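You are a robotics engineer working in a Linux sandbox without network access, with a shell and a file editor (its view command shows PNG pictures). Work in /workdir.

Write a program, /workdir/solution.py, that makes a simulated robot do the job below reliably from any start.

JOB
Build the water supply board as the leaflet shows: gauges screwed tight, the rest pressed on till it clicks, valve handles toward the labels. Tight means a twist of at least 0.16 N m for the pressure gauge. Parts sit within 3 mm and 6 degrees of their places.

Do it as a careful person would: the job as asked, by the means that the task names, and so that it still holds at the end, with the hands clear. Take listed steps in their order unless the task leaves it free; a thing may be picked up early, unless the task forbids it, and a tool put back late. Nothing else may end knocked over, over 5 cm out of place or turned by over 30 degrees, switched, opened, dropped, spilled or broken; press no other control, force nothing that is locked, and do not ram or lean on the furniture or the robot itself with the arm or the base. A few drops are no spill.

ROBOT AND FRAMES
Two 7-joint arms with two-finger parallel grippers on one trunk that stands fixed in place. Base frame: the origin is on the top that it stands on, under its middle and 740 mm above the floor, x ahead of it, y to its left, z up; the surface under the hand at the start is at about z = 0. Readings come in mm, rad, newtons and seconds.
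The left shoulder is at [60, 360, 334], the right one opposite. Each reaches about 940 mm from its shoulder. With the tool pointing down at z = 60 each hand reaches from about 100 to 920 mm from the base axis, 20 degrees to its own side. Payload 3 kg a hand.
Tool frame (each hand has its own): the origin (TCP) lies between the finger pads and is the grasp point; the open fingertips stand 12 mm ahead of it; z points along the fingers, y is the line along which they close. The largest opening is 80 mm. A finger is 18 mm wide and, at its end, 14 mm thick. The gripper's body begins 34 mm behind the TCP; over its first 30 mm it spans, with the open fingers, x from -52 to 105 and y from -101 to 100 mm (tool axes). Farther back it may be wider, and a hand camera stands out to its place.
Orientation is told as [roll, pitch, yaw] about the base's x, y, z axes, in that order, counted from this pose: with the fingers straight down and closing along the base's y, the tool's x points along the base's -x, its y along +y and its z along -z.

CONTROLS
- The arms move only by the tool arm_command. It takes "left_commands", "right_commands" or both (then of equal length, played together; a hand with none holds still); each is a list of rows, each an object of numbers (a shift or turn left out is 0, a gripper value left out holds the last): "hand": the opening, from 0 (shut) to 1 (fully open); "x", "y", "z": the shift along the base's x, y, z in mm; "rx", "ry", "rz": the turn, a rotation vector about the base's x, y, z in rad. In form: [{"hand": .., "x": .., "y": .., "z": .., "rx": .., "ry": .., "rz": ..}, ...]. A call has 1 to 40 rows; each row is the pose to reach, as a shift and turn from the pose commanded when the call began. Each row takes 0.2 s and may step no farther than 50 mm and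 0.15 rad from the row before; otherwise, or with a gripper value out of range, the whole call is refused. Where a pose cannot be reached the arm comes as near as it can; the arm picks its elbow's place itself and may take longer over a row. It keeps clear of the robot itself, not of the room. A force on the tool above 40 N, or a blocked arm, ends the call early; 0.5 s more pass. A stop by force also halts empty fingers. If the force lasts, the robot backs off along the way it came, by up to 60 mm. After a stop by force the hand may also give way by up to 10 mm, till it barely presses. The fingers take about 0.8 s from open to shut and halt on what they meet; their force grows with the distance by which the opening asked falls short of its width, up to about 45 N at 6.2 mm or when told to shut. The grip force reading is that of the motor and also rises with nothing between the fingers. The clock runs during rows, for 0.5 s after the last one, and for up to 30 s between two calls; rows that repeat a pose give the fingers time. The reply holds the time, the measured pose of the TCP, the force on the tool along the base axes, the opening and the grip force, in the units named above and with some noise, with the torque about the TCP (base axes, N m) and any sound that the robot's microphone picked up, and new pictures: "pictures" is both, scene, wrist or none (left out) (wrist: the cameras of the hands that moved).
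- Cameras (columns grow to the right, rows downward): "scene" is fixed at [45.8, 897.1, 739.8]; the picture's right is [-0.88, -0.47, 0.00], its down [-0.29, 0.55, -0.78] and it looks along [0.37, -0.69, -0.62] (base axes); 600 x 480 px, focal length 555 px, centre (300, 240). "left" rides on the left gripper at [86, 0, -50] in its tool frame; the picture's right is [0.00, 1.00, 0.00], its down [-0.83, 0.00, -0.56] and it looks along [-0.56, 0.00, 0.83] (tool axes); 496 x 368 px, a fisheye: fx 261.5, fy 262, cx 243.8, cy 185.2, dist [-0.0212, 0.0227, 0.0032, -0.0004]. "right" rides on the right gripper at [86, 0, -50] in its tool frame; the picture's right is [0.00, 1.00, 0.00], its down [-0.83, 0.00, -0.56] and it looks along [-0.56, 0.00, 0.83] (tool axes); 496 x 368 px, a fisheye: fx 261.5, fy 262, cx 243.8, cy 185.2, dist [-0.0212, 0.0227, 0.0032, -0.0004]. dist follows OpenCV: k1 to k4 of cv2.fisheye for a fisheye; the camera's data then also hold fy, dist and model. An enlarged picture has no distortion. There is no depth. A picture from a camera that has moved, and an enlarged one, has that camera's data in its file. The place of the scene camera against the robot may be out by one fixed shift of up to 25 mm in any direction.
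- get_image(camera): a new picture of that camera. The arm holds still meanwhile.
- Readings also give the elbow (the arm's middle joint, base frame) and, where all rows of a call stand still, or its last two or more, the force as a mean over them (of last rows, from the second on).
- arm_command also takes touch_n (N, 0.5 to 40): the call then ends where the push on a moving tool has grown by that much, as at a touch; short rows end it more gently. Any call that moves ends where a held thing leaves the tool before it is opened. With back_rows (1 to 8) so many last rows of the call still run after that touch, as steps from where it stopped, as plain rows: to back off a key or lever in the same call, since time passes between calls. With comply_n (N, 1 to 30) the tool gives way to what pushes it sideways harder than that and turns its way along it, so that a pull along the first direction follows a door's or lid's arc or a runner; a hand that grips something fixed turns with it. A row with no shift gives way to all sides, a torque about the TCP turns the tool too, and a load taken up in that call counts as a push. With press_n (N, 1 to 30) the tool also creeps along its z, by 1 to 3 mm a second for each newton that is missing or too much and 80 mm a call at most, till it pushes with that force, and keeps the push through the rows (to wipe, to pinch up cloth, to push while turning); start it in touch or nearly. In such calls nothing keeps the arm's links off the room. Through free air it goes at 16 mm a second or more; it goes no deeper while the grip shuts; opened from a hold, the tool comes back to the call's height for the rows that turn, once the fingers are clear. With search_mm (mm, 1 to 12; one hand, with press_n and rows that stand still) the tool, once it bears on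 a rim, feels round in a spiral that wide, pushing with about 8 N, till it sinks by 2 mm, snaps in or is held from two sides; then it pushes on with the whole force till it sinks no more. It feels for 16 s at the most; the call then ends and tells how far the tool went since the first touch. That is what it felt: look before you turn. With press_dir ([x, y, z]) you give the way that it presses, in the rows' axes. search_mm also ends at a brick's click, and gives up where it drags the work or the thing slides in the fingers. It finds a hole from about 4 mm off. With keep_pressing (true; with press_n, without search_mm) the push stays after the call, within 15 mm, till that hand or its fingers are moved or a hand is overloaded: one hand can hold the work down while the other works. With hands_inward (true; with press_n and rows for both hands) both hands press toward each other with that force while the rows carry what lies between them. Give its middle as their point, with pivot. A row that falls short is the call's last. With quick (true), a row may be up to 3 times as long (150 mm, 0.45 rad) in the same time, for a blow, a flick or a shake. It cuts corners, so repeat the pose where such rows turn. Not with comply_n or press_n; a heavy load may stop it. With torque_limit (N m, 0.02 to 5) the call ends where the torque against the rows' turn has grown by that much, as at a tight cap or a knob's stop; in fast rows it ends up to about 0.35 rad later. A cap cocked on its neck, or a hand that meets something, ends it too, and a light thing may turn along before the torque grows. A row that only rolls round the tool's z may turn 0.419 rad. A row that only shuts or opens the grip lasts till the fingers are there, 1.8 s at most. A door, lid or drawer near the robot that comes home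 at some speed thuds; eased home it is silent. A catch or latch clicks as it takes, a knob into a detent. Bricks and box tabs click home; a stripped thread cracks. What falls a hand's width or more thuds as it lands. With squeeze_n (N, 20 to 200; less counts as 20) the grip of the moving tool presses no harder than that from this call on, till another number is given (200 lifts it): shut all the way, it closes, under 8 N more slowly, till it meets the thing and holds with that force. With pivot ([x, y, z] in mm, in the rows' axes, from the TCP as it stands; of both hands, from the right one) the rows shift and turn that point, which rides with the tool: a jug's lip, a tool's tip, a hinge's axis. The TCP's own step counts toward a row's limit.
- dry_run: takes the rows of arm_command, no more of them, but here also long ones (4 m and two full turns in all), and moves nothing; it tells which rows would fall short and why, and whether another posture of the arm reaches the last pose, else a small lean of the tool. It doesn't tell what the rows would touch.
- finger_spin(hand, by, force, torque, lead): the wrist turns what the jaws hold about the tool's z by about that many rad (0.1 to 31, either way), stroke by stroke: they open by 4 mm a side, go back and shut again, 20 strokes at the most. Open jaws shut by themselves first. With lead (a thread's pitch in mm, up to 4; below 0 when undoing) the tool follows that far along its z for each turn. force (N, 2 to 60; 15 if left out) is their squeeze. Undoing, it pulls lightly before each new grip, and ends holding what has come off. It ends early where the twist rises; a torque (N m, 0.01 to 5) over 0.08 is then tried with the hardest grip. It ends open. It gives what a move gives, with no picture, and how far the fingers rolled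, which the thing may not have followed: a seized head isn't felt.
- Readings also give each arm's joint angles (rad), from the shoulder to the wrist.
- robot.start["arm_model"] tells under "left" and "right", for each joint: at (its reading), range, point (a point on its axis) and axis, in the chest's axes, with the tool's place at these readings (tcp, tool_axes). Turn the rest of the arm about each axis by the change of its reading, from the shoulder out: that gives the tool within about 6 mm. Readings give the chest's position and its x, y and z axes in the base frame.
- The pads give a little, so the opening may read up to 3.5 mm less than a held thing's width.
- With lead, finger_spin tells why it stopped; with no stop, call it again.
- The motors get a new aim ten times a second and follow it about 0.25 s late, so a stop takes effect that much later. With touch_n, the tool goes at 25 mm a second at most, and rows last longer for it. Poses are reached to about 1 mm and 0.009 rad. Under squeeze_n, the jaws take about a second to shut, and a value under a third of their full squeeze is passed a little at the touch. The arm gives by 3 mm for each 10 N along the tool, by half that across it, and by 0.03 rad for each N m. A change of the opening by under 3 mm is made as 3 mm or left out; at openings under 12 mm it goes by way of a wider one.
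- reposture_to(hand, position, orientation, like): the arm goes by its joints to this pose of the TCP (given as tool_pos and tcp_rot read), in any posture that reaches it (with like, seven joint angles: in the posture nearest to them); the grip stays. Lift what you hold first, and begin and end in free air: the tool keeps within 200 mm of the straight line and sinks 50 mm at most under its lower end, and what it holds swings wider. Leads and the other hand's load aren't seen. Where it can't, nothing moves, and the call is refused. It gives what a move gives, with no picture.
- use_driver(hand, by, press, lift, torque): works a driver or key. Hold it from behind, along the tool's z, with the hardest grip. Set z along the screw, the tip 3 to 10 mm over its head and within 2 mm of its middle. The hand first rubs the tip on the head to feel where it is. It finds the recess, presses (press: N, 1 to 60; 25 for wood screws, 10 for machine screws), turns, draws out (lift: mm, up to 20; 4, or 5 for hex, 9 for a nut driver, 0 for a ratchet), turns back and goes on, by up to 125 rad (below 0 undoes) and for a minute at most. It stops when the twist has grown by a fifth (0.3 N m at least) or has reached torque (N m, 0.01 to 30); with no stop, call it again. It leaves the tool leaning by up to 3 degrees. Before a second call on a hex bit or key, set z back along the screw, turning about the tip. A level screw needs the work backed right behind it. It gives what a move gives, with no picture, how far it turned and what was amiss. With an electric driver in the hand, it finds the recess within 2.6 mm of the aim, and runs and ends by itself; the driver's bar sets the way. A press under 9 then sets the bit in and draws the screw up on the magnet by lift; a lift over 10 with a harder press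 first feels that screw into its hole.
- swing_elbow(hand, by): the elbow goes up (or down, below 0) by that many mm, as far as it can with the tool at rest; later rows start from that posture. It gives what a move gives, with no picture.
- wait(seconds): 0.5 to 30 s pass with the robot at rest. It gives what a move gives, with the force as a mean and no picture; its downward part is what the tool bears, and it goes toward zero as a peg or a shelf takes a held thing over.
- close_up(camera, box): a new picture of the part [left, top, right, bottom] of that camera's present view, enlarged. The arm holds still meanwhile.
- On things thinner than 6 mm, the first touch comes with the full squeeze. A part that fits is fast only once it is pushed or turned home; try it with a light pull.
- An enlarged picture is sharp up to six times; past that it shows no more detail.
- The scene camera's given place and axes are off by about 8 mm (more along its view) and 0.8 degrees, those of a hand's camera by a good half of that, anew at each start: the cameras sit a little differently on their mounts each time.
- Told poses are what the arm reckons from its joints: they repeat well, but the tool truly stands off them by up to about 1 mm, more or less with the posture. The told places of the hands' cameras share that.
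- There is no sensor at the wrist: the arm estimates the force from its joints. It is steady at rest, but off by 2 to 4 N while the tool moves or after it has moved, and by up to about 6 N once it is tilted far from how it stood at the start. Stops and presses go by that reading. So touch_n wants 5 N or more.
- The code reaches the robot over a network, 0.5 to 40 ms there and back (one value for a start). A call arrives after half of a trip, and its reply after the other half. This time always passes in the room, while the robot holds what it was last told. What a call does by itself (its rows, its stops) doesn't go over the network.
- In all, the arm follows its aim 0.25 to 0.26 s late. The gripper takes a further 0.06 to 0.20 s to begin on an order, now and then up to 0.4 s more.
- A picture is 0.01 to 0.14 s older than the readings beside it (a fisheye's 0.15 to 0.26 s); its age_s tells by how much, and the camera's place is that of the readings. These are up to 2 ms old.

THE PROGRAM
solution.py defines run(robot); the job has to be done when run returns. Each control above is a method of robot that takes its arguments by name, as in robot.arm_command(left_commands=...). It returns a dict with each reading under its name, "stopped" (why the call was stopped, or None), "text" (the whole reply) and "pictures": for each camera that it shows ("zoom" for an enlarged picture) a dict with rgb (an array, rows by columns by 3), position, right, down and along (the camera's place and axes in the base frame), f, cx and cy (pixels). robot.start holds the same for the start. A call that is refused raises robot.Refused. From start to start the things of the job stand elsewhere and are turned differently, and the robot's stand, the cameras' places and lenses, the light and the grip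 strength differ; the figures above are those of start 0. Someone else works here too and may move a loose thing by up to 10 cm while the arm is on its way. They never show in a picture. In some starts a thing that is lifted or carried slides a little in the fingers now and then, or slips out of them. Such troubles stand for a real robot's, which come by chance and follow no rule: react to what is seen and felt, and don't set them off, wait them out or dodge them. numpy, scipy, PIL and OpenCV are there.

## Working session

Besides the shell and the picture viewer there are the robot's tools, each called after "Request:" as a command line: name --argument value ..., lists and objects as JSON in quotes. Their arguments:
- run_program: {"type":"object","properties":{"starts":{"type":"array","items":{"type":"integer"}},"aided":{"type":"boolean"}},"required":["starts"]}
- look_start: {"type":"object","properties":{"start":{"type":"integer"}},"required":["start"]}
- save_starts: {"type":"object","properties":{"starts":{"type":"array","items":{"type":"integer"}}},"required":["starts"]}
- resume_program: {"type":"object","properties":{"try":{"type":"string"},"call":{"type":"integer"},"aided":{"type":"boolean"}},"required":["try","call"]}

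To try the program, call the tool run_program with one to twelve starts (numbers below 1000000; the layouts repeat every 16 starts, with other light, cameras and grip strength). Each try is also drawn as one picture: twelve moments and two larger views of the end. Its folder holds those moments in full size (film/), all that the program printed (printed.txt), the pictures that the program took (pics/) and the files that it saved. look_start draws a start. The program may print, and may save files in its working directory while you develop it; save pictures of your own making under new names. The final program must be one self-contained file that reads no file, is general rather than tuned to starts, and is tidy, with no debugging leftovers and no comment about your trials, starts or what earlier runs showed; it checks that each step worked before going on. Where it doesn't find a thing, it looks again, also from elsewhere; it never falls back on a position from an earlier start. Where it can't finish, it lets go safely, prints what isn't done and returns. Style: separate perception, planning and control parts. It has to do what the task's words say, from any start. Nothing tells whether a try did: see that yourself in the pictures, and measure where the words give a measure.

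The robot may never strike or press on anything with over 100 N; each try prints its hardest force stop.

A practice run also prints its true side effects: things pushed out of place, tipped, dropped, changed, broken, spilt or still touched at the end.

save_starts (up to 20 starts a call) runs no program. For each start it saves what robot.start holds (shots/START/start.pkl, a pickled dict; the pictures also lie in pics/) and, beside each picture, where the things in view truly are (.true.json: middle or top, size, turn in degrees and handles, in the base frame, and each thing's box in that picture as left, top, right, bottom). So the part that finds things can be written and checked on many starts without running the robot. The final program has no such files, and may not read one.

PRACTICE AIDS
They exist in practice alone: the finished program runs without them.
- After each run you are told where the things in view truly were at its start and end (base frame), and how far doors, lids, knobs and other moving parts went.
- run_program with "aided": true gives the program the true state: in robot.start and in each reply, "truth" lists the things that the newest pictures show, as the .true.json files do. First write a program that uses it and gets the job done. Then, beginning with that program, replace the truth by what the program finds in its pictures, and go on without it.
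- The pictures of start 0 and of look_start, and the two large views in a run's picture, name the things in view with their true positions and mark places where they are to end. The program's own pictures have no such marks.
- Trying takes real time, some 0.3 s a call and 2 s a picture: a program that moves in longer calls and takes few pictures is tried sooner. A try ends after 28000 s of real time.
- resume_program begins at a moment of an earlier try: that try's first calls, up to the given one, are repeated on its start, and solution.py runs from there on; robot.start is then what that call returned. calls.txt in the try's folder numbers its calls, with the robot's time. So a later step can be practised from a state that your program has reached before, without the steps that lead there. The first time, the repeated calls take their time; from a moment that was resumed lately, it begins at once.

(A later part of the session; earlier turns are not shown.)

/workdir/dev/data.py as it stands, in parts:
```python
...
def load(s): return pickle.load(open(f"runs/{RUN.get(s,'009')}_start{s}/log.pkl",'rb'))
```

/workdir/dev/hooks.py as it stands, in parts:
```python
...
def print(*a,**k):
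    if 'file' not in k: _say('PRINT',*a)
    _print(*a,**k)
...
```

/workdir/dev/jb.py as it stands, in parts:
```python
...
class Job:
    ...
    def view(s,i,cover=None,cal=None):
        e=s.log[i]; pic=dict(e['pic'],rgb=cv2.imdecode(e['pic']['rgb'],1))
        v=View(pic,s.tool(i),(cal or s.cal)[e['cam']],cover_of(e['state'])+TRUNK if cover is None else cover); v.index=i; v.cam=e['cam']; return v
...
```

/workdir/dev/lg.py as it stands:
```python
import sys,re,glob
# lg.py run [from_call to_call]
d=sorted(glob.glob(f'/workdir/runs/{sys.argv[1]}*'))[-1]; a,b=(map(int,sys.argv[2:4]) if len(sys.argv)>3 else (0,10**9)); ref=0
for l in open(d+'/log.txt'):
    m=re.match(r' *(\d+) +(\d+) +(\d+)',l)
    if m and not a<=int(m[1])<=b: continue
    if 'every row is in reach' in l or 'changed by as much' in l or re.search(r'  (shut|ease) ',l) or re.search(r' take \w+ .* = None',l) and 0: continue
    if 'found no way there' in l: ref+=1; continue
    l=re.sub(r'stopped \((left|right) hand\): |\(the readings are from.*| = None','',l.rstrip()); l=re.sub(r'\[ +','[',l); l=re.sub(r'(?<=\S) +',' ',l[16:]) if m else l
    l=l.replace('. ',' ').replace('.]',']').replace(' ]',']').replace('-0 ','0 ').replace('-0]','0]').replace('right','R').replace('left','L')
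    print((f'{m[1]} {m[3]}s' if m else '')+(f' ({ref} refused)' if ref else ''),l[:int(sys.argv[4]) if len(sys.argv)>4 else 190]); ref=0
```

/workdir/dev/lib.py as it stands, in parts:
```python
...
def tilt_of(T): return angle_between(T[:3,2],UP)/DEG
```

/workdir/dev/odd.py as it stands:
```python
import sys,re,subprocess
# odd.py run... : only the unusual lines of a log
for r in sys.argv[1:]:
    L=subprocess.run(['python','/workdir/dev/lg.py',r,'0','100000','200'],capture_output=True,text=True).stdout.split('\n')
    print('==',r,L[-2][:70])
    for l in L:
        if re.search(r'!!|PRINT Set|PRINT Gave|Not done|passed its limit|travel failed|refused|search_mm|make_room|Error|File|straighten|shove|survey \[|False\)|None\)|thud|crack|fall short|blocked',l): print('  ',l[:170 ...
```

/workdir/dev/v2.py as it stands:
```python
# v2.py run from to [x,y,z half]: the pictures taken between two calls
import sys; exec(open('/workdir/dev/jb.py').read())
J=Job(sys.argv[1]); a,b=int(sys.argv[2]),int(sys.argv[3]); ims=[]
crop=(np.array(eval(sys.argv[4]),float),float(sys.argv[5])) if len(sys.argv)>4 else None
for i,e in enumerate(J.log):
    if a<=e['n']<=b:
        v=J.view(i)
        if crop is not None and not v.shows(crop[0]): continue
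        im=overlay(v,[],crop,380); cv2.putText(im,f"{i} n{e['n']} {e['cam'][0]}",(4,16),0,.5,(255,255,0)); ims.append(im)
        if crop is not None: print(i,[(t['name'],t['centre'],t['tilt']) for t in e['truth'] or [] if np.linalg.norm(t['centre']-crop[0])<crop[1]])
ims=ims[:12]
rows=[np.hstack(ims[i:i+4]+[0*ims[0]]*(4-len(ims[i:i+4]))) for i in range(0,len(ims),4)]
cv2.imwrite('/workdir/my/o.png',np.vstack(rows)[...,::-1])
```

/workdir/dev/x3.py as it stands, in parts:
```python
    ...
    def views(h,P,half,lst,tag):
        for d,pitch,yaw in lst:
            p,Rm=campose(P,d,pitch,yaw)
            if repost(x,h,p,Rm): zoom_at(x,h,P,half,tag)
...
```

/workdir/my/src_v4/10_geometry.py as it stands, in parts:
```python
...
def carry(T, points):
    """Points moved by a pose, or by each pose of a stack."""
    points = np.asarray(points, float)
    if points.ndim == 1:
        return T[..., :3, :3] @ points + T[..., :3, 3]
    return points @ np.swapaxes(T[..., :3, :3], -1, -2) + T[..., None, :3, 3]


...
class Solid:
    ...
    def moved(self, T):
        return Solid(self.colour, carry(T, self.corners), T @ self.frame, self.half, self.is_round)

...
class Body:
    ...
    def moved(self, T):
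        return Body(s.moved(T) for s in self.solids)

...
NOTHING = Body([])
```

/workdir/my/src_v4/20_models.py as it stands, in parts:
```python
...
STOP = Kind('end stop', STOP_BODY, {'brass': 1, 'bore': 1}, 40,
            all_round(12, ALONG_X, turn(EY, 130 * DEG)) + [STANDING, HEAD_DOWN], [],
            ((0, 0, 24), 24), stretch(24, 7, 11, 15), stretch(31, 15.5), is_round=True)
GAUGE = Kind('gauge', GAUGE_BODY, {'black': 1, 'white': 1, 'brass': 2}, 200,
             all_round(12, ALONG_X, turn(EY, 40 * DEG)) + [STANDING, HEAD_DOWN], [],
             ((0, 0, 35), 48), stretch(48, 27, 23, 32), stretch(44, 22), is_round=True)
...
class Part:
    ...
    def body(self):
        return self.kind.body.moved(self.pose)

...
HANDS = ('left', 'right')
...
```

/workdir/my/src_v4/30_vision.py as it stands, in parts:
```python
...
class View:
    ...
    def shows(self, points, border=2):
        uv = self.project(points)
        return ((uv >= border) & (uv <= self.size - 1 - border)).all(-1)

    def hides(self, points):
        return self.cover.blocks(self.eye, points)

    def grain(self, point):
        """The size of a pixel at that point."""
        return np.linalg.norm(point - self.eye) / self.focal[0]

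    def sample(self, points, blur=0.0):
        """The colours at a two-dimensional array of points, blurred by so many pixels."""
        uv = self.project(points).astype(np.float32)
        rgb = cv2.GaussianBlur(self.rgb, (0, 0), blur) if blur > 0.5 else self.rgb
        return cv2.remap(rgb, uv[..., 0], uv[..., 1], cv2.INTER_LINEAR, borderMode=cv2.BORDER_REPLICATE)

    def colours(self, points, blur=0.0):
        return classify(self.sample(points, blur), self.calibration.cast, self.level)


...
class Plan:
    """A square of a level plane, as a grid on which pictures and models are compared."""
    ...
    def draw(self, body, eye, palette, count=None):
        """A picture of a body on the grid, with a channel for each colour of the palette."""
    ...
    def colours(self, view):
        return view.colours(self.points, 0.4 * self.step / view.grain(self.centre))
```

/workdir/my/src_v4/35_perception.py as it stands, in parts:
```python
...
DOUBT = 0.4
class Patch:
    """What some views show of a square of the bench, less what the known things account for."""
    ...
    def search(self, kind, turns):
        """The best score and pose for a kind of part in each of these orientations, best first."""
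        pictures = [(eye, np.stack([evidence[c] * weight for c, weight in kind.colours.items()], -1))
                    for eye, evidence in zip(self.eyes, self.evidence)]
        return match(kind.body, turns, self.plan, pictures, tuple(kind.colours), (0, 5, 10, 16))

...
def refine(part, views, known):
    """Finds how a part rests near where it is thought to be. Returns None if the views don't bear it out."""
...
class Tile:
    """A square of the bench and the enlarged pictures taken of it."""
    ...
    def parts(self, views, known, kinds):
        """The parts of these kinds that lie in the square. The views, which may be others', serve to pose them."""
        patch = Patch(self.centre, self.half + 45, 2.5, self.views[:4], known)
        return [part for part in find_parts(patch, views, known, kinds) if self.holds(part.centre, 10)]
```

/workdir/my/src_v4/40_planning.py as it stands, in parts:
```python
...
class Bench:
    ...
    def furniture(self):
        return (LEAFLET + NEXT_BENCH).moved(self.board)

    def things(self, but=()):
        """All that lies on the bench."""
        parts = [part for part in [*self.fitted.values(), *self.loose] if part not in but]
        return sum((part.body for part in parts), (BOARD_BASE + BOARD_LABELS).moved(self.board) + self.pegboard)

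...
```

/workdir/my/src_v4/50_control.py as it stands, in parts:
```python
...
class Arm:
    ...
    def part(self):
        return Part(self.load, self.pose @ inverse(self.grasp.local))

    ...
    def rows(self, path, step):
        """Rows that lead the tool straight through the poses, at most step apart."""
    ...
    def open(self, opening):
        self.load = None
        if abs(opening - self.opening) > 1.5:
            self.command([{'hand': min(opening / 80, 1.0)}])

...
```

View /workdir/my/o.png

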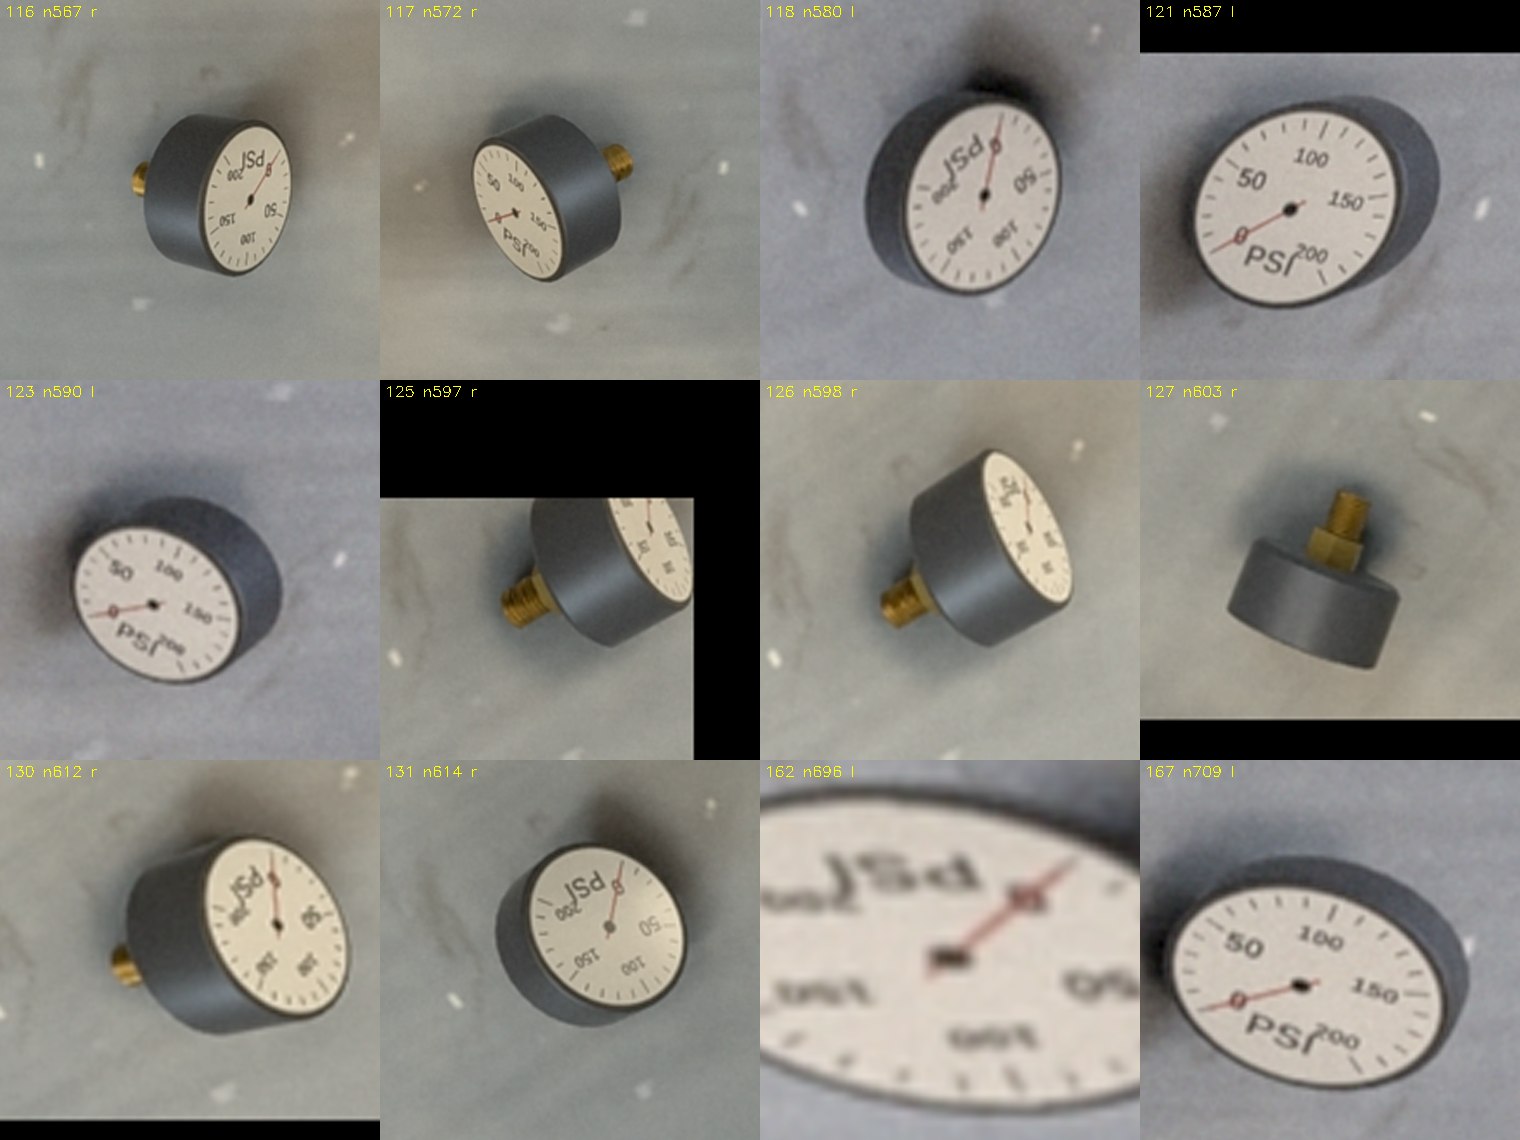

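```bash
cd /workdir && export OMP_NUM_THREADS=1 OPENBLAS_NUM_THREADS=1; cat > dev/t_q2.py <<'EOF'
import sys; exec(open('/workdir/dev/jb.py').read())
# colours of gauge dials and cases, wherever the truth says an upright gauge stands
for run in sys.argv[1:]:
    J=Job(run); rows={h:[] for h in HANDS}
    for i,e in enumerate(J.log):
        for t in e['truth'] or []:
            if t['name']=='pressure gauge' and t['tilt']<3 and len(rows[e['cam']])<40:
                v=J.view(i); c=np.array(t['centre'])+(0,0,22); P=Plan(c,10,1).points
                if v.shows(P).all() and not v.hides(P).any() and v.grain(c)<0.9:
                    lg=np.log(v.sample(P)+6.0)-v.calibration.cast; m=np.median(lg.reshape(-1,3),0)
                    rows[e['cam']].append((m[0]-m[1],m[1]-m[2],m[1]-v.level,np.median(v.colours(P)['white'])))
    for h in HANDS:
        r=np.array(rows[h]).reshape(-1,4)
        if len(r): print(run,h[0],'cast',J.cal[h].cast,'n',len(r),'med',np.median(r,0),'yellow max %.2f light min %.2f white p10 %.2f'%(r[:,1].max(),r[:,2].min(),np.percentile(r[:,3],10)))
EOF
python dev/t_q2.py 030_start12 030_start11 030_start0 030_start7 030_start8 030_start15 030_start13 030_start14 030_start2 030_start9 030_start10 030_start6; cat > dev/t_q3.py <<'EOF'
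exec(open('/workdir/dev/jb.py').read())
J=Job('030_start12'); views=[J.view(116),J.view(117)]; c=np.array([409,-238,21.])
p=Patch(c,120,2.5,views,NOTHING); s,T=p.search(GAUGE,GAUGE.rests)[0]; print(s,tilt_of(T),Part(GAUGE,T).centre)
_c=Patch.confirms
def conf(self,part):
    palette=tuple(part.kind.colours); 
    for eye,ev in zip(self.eyes,self.evidence):
        pic=np.stack([ev[c] for c in palette],-1); m=self.plan.draw(part.body,eye,palette)*(pic!=0)
        print({c:(int(m[...,k].sum()*self.plan.step**2),round(float((m*(pic+DOUBT))[...,k].sum()/(m[...,k].sum()+1e-3)),2)) for k,c in enumerate(palette)},part.certainty)
    return _c(self,part)
Patch.confirms=conf
print(refine(Part(GAUGE,T),views,NOTHING))
for v in views:
    P=Plan(c+(0,0,0),4,1).points; T1=T; 
    D=carry(T,Plan((0,0,44),10,1).points); lg=np.log(v.sample(D)+6.0)-v.calibration.cast; m=np.median(lg.reshape(-1,3),0); print(m[0]-m[1],m[1]-m[2],m[1]-v.level)
EOF
python dev/t_q3.py
```

```text
030_start12 l cast [-0.03  0.    0.04] n 40 med [0.05 0.06 0.6  1.  ] yellow max 0.09 light min 0.12 white p10 0.97
030_start12 r cast [-0.03  0.   -0.07] n 1 med [0.05 0.04 0.63 1.  ] yellow max 0.04 light min 0.63 white p10 1.00
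030_start11 l cast [-0.1  0.   0.1] n 21 med [0.05 0.07 0.67 1.  ] yellow max 0.13 light min -0.40 white p10 0.87
030_start11 r cast [-0.12  0.    0.1 ] n 11 med [0.04 0.05 0.56 1.  ] yellow max 0.09 light min 0.39 white p10 1.00
030_start0 l cast [-0.07  0.    0.02] n 20 med [0.07 0.08 0.64 1.  ] yellow max 0.13 light min -1.15 white p10 0.86
030_start0 r cast [-0.07  0.    0.02] n 9 med [0.03 0.03 0.57 1.  ] yellow max 0.08 light min 0.00 white p10 0.64
030_start7 l cast [-0.02  0.   -0.02] n 18 med [0.04 0.05 0.57 1.  ] yellow max 0.07 light min -0.05 white p10 0.53
030_start7 r cast [-0.04  0.    0.01] n 5 med [0.05 0.06 0.52 1.  ] yellow max 0.10 light min 0.39 white p10 0.88
030_start8 l cast [-0.06  0.    0.07] n 17 med [0.06 0.07 0.54 1.  ] yellow max 0.10 light min -0.02 white p10 0.87
030_start8 r cast [-0.07  0.    0.08] n 15 med [0.06 0.08 0.49 0.99] yellow max 0.12 light min -0.23 white p10 0.55
030_start15 l cast [-0.09  0.    0.07] n 22 med [0.08 0.09 0.72 1.  ] yellow max 1.08 light min -1.35 white p10 0.30
030_start15 r cast [-0.1   0.    0.07] n 7 med [0.04 0.05 0.7  1.  ] yellow max 0.08 light min 0.43 white p10 0.96
030_start14 l cast [-0.08  0.    0.07] n 31 med [0.07 0.07 0.62 1.  ] yellow max 0.13 light min -0.88 white p10 0.77
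030_start14 r cast [-0.06  0.    0.05] n 1 med [0.07 0.09 0.84 1.  ] yellow max 0.09 light min 0.84 white p10 1.00
030_start2 l cast [-0.07  0.    0.03] n 24 med [0.09 0.1  0.64 1.  ] yellow max 0.11 light min 0.41 white p10 0.91
030_start2 r cast [-0.06  0.    0.01] n 12 med [0.06 0.06 0.68 1.  ] yellow max 0.10 light min 0.14 white p10 0.90
030_start9 l cast [-0.07  0.    0.05] n 15 med [0.06 0.07 0.57 1.  ] yellow max 0.09 light min 0.16 white p10 0.94
030_start9 r cast [-0.02  0.    0.03] n 6 med [0.04 0.04 0.55 1.  ] yellow max 0.07 light min 0.28 white p10 0.81
030_start10 l cast [-0.05  0.    0.02] n 18 med [0.09 0.09 0.57 1.  ] yellow max 0.12 light min 0.05 white p10 0.86
030_start10 r cast [-0.05  0.    0.03] n 8 med [0.07 0.07 0.65 1.  ] yellow max 0.12 light min 0.47 white p10 0.98
030_start6 l cast [-0.04  0.    0.04] n 12 med [0.05 0.06 0.56 1.  ] yellow max 0.08 light min 0.12 white p10 0.63
030_start6 r cast [ 0.07  0.   -0.05] n 11 med [0.04 0.05 0.55 1.  ] yellow max 0.90 light min 0.20 white p10 0.62
213.16452026367188 40.00000000013658 [ 409. -233.   20.]
{'black': (1087, 0.81), 'white': (1059, 0.39), 'brass': (47, 0.32)} 0.682532787459152
{'black': (1357, 0.82), 'white': (1033, 0.44), 'brass': (92, 0.66)} 0.682532787459152
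None
0.09240666500480721 0.10492296531261136 0.22918586577017308
0.10543435947865287 0.12433413484684408 0.25131442828090567
```

```bash
cd /workdir && export OMP_NUM_THREADS=1 OPENBLAS_NUM_THREADS=1; python dev/lg.py 030_start13 0 100000 700 | grep -A1 "survey" | grep "<" | head -3; python dev/lg.py 030_start13 0 100000 150 | grep "take .*end stop\|put_down\|no end stop" | head; python - <<'EOF'
import json,glob
for f in sorted(glob.glob('/workdir/shots/13/pics/*.true.json')):
    for t in json.load(open(f)): 
        if 'stop' in t['name']: print(f[-22:],t['name'],t.get('centre') or t.get('middle'),t.get('tilt'))
EOF
python - <<'EOF'
import pickle
for n,T in pickle.load(open('/workdir/my/inv13.pkl','rb')): print(n,T[:3,3].round(),end='; ')
EOF
```

```text
186 673s   <red header [424, -382, 32] t0> <blue header [200, -505, 32] t0> <blue valve [201, 45, 20] t94> <gauge [484, -9, 24] t90> <red valve [127, 159, 15] t94> <red valve [217, 255, 18] t93> <blue valve [381, 154, 28] t77> <gauge [477, 150, 31] t0> <end stop [471, 229, 21] t90> <blue valve [624, 190, 15] t94> <end stop [338, 418, 12] t90>
590 1414s   <gauge [500, -526, 24] t90> <blue valve [201, 44, 20] t93> <red valve [126, 159, 15] t94> <red valve [218, 256, 18] t94> <blue valve [382, 153, 28] t77> <gauge [477, 150, 31] t0> <blue valve [624, 190, 15] t94>
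754 1707s   <red valve [126, 159, 15] t94> <gauge [499, -528, 24] t90> <blue valve [202, 45, 20] t94> <blue valve [382, 154, 26] t73> <gauge [477, 150, 31] t0> <red valve [218, 256, 18] t94> <blue valve [624, 189, 15] t94>
205 750s     put_down R
283 890s      put_down R
345 1025s      take L <end stop [471, 228, 21] t90> side w24+12 at[6.8 0 5.2] m9.3 at [472.6 238.3 27.7] F[0.9 -0.3 0.3] w23.4
361 1052s      take R <end stop [414, 210, 169] t52> UP w24+12 at[0 0 24] m10.0 at [407.8 206.5 173.7] F[0.3 -0.2 0.5] w23.6
412 1125s      take R <end stop [338, 418, 12] t90> side w24+12 at[6.8 0 5.2] m9.3 at [331.9 409.2 18.9] F[-0.7 1.6 1.3] w23.6
425 1149s      take L <end stop [408, 378, 173] t77> UP w24+12 at[0 0 24] m10.0 at [407.7 385.8 174.6] F[2.7 -1 0.8] w23.6
447 1187s    fetch end stop on stub 2 of the blue header !! no end stop was found
447 1187s   PRINT Setback: no end stop was found.
590 1414s    fetch end stop on stub 2 of the blue header !! no end stop was found
590 1414s   PRINT Setback: no end stop was found.
red header [ 424. -382.    0.]; blue header [ 199. -505.    0.]; blue valve [188.   8.  15.]; gauge [463.  -8.  24.]; red valve [ 93. 180.  16.]; red valve [225. 216.  22.]; end stop [319. 115.  31.]; blue valve [373. 116.  12.]; gauge [477. 149.   9.]; end stop [474. 244.  21.]; blue valve [594. 214.  16.]; end stop [328. 407.  12.]; peg [365. 241.   0.]; 
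```

```bash
cd /workdir && python dev/odd.py 030_start11 030_start2 030_start7 030_start14 030_start9 030_start8 030_start6 030_start10 | grep -v "straighten" | cut -c1-165 | head -90
```

```text
== 030_start11 1051 2187s   PRINT The water supply board is built.
   210 742s    make_room <gauge [481, -8, 22] t0>
   385 1021s (4 refused)      travel failed L [0.8 -0.7 -1.3 2.8 -1.1 1.1 -1.5] [0.8 -0.8 -1.4 2.9 -1.3 0.9 -1.3]
   430 1097s     press R 12 1 search_mm=5 at [386.2 -135.7 105.7] F[0.5 0 1.3] w23.2
   459 1141s     make_room <end stop [523, 201, 12] t90>
   494 1201s     make_room <end stop [523, 201, 12] t90>
   502 1215s      examine <gauge [532, 195, 24] t90> L !! the gauge is no longer where it was
   502 1215s   PRINT Setback: the gauge is no longer where it was.
   511 1229s     make_room <end stop [522, 201, 12] t90>
   548 1291s     make_room <end stop [527, 205, 12] t90>
   556 1305s      examine <gauge [532, 196, 24] t90> L !! the gauge is no longer where it was
   556 1305s   PRINT Setback: the gauge is no longer where it was.
   564 1320s     make_room <end stop [522, 201, 12] t90>
== 030_start2 1203 2421s   PRINT The water supply board is built.
   187 661s     examine <red header [229, -476, 32] t0> R !! the red header is no longer where it was
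   187 661s   PRINT Setback: the red header is no longer where it was.
   187 662s   survey [229.2 -475.7 32]
   249 799s     make_room <red header [231, -477, 32] t0>
   254 808s       [dry_run] R hand would fall short: row 4, 5, 6 (row 4: the arm would meet the robot's body; short by 15.0 mm and 0.0 rad; another posture of the ar
   423 1094s     make_room <end stop [454, 4, 12] t90>
   458 1153s     make_room <end stop [455, 66, 12] t90>
   680 1575s     pick_up !! the gauge slipped out of the L hand
   680 1575s   PRINT Setback: the gauge slipped out of the L hand.
   681 1576s   survey [511.8 264.6 130.5]
   1055 2249s     make_room <blue valve [251, 310, 15] t88>
   1155 2377s   fit blue valve on stub 4 of the blue header !! the blue valve on stub 4 of the blue header is not yet as it should be
   1155 2377s   PRINT Setback: the blue valve on stub 4 of the blue header is not yet as it should be.
   1187 2406s   fit blue valve on stub 4 of the blue header !! the blue valve on stub 4 of the blue header is not yet as it should be
   1187 2406s   PRINT Setback: the blue valve on stub 4 of the blue header is not yet as it should be.
== 030_start7 1063 2284s   PRINT The water supply board is built.
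   236 816s      [arm_command] stopped: stopped in row 3 (R hand): the force on the tool passed its limit at 40 N 
   316 939s      take R <end stop [105, 203, 12] t90> side w24+12 at[3.4 0 6.1] m7.6 SKEW !! the R hand touched something on its way to the end stop
   316 939s   PRINT Setback: the R hand touched something on its way to the end stop.
   462 1169s     make_room <end stop [466, 189, 12] t90>
   550 1312s      recheck R <gauge [374, 306, 31] t0> !! the gauge has moved
   550 1312s   PRINT Setback: the gauge has moved.
   584 1363s     press L 10 1 search_mm=5 at [385.9 112.9 106.1] F[-0.5 0.1 3.3] w47.1
   678 1680s     make_room <red valve [147, 245, 15] t94>
   759 1847s      [arm_command] stopped: stopped in row 3 (L hand): the force on the tool passed its limit at 40 N 
   773 1868s     make_room <red valve [559, 251, 15] t94>
   844 1978s     press R 12 1 search_mm=5 at [385 -76.8 131.8] F[-0.5 -0.4 2.2] w23.1
   973 2143s     press L 12 1 search_mm=5 at [274.3 -77.9 131.5] F[0.4 1.5 1.8] w23.1
   988 2181s     make_room <blue valve [467, 121, 19] t80>
== 030_start14 1029 2236s   PRINT The water supply board is built.
   196 709s    make_room <end stop [517, 63, 12] t90>
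   227 772s     make_room <red header [455, -358, 32] t0>
   452 1165s     make_room <end stop [105, 107, 12] t90>
   588 1459s     make_room <gauge [588, 161, 22] t0>
   669 1641s      take R <red valve [190, 102, 21] t75> side w24+12 at[0 7 14] m8.7 !! the R hand touched something on its way to the red valve
   669 1641s   PRINT Setback: the R hand touched something on its way to the red valve.
   747 1808s (4 refused)      travel failed L [-0.8 1 1.9 2.5 -1.1 0.9 -3.5] [-0.7 0.8 1.8 2.9 -1.2 1.1 -3.5]
   943 2096s     make_room <blue valve [9, 191, 15] t94>
   947 2109s       travel failed L [0.4 -0.3 -1.3 1.9 0 1.4 0] [1.1 -1.3 1.6 2.9 0.8 1.5 -1.3]
   947 2114s       travel failed L [0.4 -0.3 -1.3 1.9 0 1.4 0] [1.1 -1.2 1.6 2.9 0.7 1.5 1.8]
== 030_start9 1180 2386s   PRINT The water supply board is built.
   246 732s     [arm_command] stopped: stopped in row 3 (R hand): the force on the tool passed its limit at 40 N 
   288 795s      [arm_command] stopped: stopped in row 4 (R hand): the force on the tool passed its limit at 40 N 
   349 921s     press R 12 1 search_mm=5 at [386 -116.6 96] F[-1 0.2 4.6] w23.2
   362 951s     make_room <end stop [511, -5, 12] t90>
   403 1024s     make_room <end stop [512, -5, 12] t90>
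   403 1024s     make_room <end stop [512, -5, 12] t90> !! the end stop could not be gripped
   403 1024s   PRINT Setback: the end stop could not be gripped.
   410 1041s     make_room <end stop [511, -5, 12] t90>
   499 1210s     make_room <end stop [586, 193, 12] t90>
   574 1336s     [arm_command] stopped: stopped in row 3 (R hand): the force on the tool passed its limit at 40 N 
   581 1343s      [arm_command] stopped: stopped in row 3 (R hand): the force on the tool passed its limit at 40 N 
   763 1834s     make_room <red valve [149, 229, 15] t94>
   992 2157s     make_room <blue valve [722, 243, 15] t94>
   1045 2234s      [arm_command] stopped: stopped in row 8 (R hand): the held thing L the tool; the commanded pose is now the measured one heard: thud
   1045 2234s     pick_up !! the blue valve slipped out of the R hand
   1045 2234s   PRINT Setback: the blue valve slipped out of the R hand.
   1046 2235s   survey [139.3 7.8 124.3]
   1126 2323s (4 refused)      travel failed R [1.2 0 -0.2 2.3 -1.9 -0.2 -2.7] [0.9 0.3 0.1 2.1 0 0.3 -1.7]
== 030_start8 1045 2225s   PRINT The water supply board is built.
   201 712s    make_room <red valve [476, 107, 19] t110>
   229 765s    make_room <end stop [517, 217, 12] t90>
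   243 788s     pick_up !! the end stop slipped out of the R hand
   243 788s   PRINT Setback: the end stop slipped out of the R hand.
   244 789s   survey [516.1 216.1 71.1]
   277 862s    make_room <end stop [516, 223, 12] t90>
   386 1036s     make_room <end stop [118, 171, 12] t90>
   611 1409s     make_room <gauge [466, -7, 22] t0>
   667 1487s     [arm_command] stopped: stopped in row 4 (L hand): the force on the tool passed its limit at 43 N 
   674 1496s      [arm_command] stopped: stopped in row 3 (L hand): the force on the tool passed its limit at 45 N 
   965 2125s      [arm_command] stopped: stopped in row 3 (L hand): the force on the tool passed its limit at 40 N 
== 030_start6 860 1993s   PRINT The water supply board is built.
   227 801s      [arm_command] stopped: stopped in row 3 (R hand): the force on the tool passed its limit at 40 N 
   319 946s     press L 12 1 search_mm=5 at [386.7 -116.1 97.3] F[1.1 -0.4 2.6] w23.8
   478 1216s     press R 10 1 search_mm=5 at [387.1 12.5 106.6] F[2.3 -0.4 0.9] w46.8
== 030_start10 989 2167s   PRINT The water supply board is built.
```

```bash
cd /workdir && export OMP_NUM_THREADS=1 OPENBLAS_NUM_THREADS=1; python dev/v2.py 030_start13 0 186 320,125,25 60 | head -4
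```

```text
2 []
3 []
4 []
6 []
```

View /workdir/my/o.png

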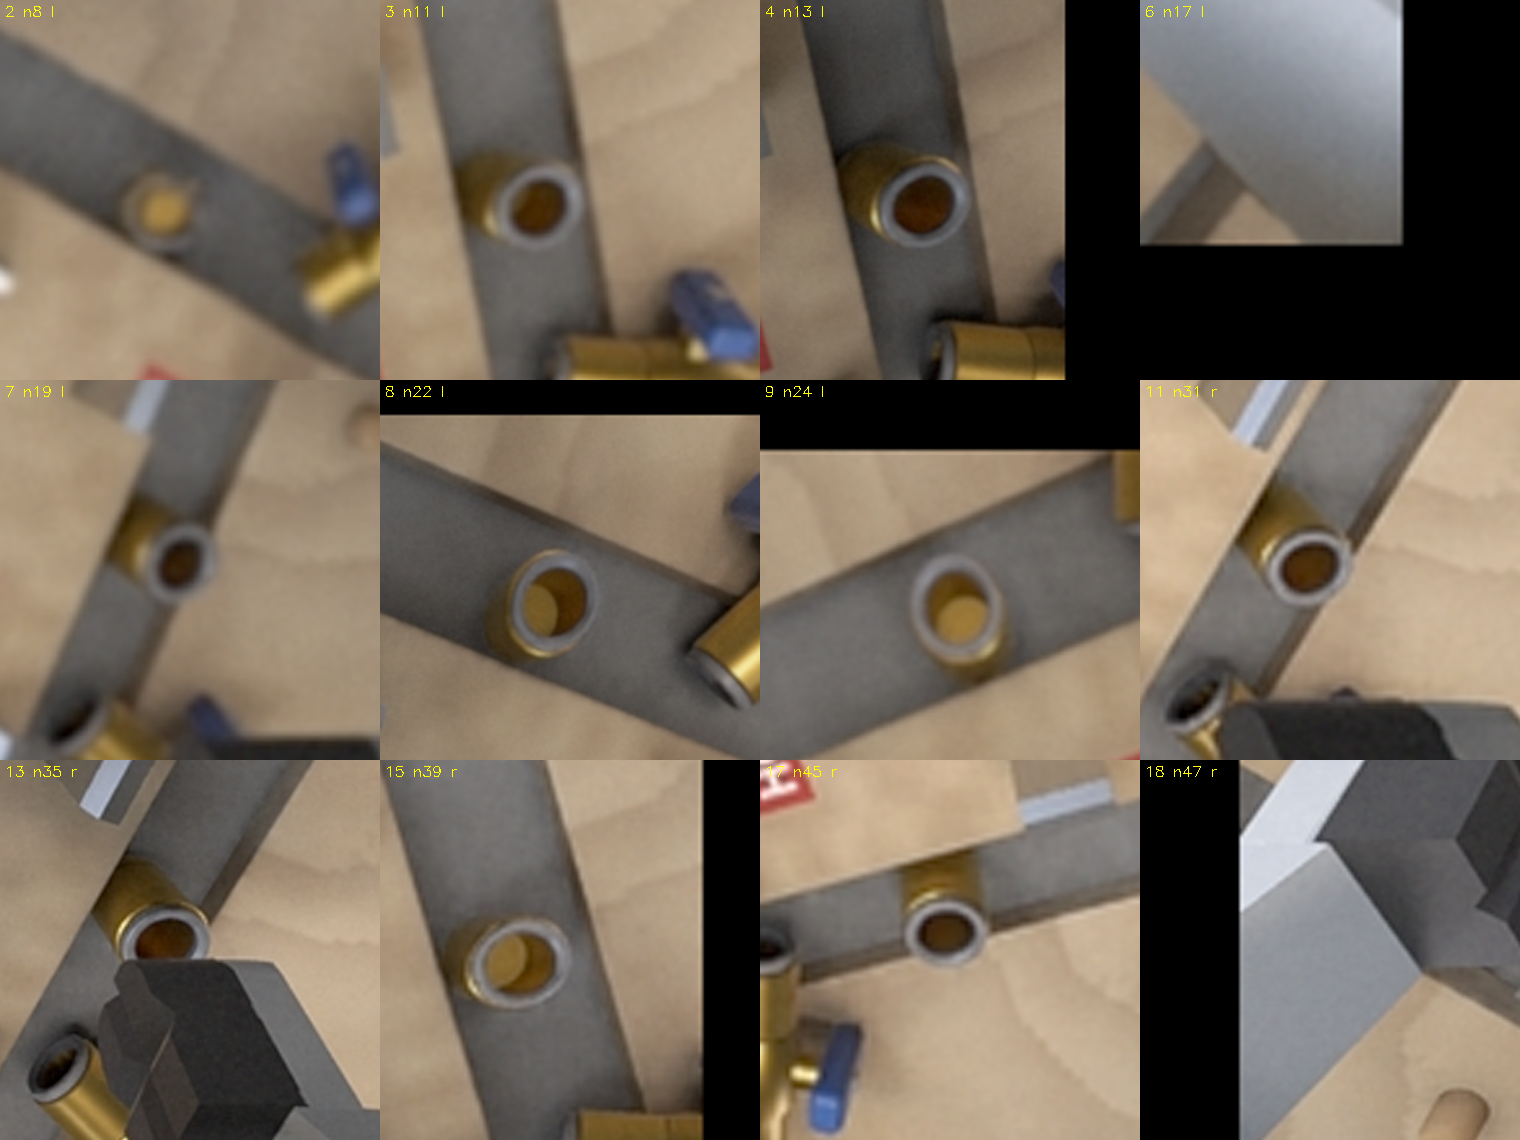

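```bash
cd /workdir && export OMP_NUM_THREADS=1 OPENBLAS_NUM_THREADS=1; cat > dev/t_q4.py <<'EOF'
# t_q4.py run survey x,y : trace the search in the tile that holds a point
import sys; exec(open('/workdir/dev/jb.py').read())
J=Job(sys.argv[1]); S=J.surveys[int(sys.argv[2])]; c=np.array(eval(sys.argv[3])+(15,),float)
bench=J.bench(0); bench.loose=[p for p in bench.loose if np.linalg.norm(p.centre-c)>25 and (p.kind is not STOP)]
V={i:J.view(i) for _,ix in S['tiles'] for i in ix}
for v in V.values(): v.cover=v.cover+bench.furniture()
_c=Patch.confirms
def conf(self,part):
    palette=tuple(part.kind.colours); 
    for eye,ev in zip(self.eyes,self.evidence):
        pic=np.stack([ev[c] for c in palette],-1); m=self.plan.draw(part.body,eye,palette)*(pic!=0)
        print('      ',{c:(int(m[...,k].sum()*self.plan.step**2),round(float((m*(pic+DOUBT))[...,k].sum()/(m[...,k].sum()+1e-3)),2)) for k,c in enumerate(palette)},round(part.certainty,2),part.centre.round(),round(tilt_of(part.pose)))
    return _c(self,part)
Patch.confirms=conf
_r=refine
def refine(part,views,known):
    r=_r(part,views,known); print('   refine',part.kind.name,part.centre.round(),round(tilt_of(part.pose)),[v.index for v in views],'->',r and (r.centre.round(),round(r.certainty,2))); return r
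centre,ix=min(S['tiles'],key=lambda t:np.abs(t[0]-c)[:2].max()); t=Tile(centre,105,NOTHING); t.views=[V[i] for i in ix]; print(centre,ix)
p=Patch(centre,150,2.5,t.views[:4],bench.things())
for s,T in p.search(STOP,STOP.rests)[:3]: print(round(s),Part(STOP,T).centre.round(),round(tilt_of(T)))
p2=Patch(c,30,2.5,t.views[:4],bench.things())
for s,T in p2.search(STOP,STOP.rests)[:3]: print('local',round(s),Part(STOP,T).centre.round(),round(tilt_of(T)))
print(t.parts(list(V.values()),bench.things(),[STOP]))
EOF
python dev/t_q4.py 030_start13 0 319,115 | cut -c1-200
```

```text
[258.6  203.71  17.76] [21, 32, 36]
19 [321. 111.  16.] 180
11 [114. 176.  26.] 130
11 [121. 169.  16.] 130
local 37 [319. 115.  16.] 180
local 0 [289.  85.  28.] 90
local 0 [289.  85.  28.] 90
[]
```

```bash
cd /workdir && export OMP_NUM_THREADS=1 OPENBLAS_NUM_THREADS=1; cat >> dev/t_q4.py <<'EOF'
p3=Patch(c,30,0.5,t.views[:4],bench.things()); T=p2.search(STOP,STOP.rests)[0][1]; rows=[]
for v,eye,ev in zip(t.views,p3.eyes,p3.evidence):
    rgb=v.sample(p3.plan.points); d=p3.plan.draw(STOP.body.moved(T),eye,('brass','bore','grey'))*255
    g=lambda a:np.dstack([(np.clip(a+DOUBT,0,1)*255).astype(np.uint8)]*3)
    rows.append(np.hstack([rgb,g(ev['brass']),g(ev['bore']),d]))
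cv2.imwrite('/workdir/my/o.png',cv2.resize(np.vstack(rows),None,fx=2,fy=2)[...,::-1])
EOF
python dev/t_q4.py 030_start13 0 319,115 >/dev/null
```

```text
(no output)
```

View /workdir/my/o.png

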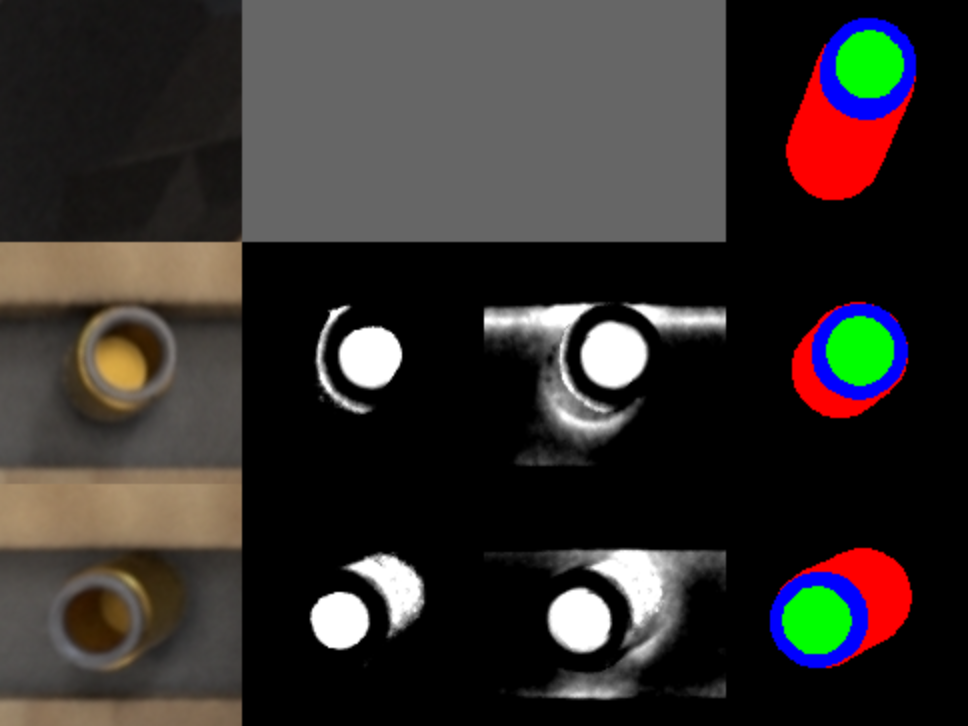

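```bash
cd /workdir && export OMP_NUM_THREADS=1 OPENBLAS_NUM_THREADS=1; grep -m3 "examine\|survey" runs/030_start12/log.txt | cut -c1-160; python - <<'EOF'
import pickle
D=pickle.load(open('/workdir/runs/030_start12/job.pkl','rb')); e=D['log'][116]; print(e['truth'][:2]); print(len(D['log']),len(D['surveys']),[ (len(s['tiles']),sum(len(t[1]) for t in s['tiles'])) for s in D['surveys']])
EOF
free -m | head -2; df -h /workdir | tail -1
```

```text
  48    54    79  survey None
 176   194   705   examine <blue valve [463, 98, 21] t74> left
 205   274   778    examine <red header [253, -173, 32] t0> left
[{'name': 'cold water header', 'centre': [274.0, 95.0, 62.0], 'size': [344.0, 28.0, 64.0], 'yaw': -90.0, 'tilt': 0, 'foot_top_z': [30.0, 94.0]}, {'name': 'hot water header', 'centre': [386.0, 95.0, 62.0], 'size': [344.0, 28.0, 64.0], 'yaw': -90.0, 'tilt': 0, 'foot_top_z': [30.0, 94.0]}]
651 14 [(24, 49), (6, 14), (31, 67), (6, 14), (24, 49), (9, 18), (24, 49), (6, 14), (31, 67), (6, 14), (24, 49), (31, 64), (6, 14), (24, 49)]
               total        used        free      shared  buff/cache   available
Mem:            3984         374        2977          13         863        3610
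/dev/vda        252G  3.7G   78G   5% /
```

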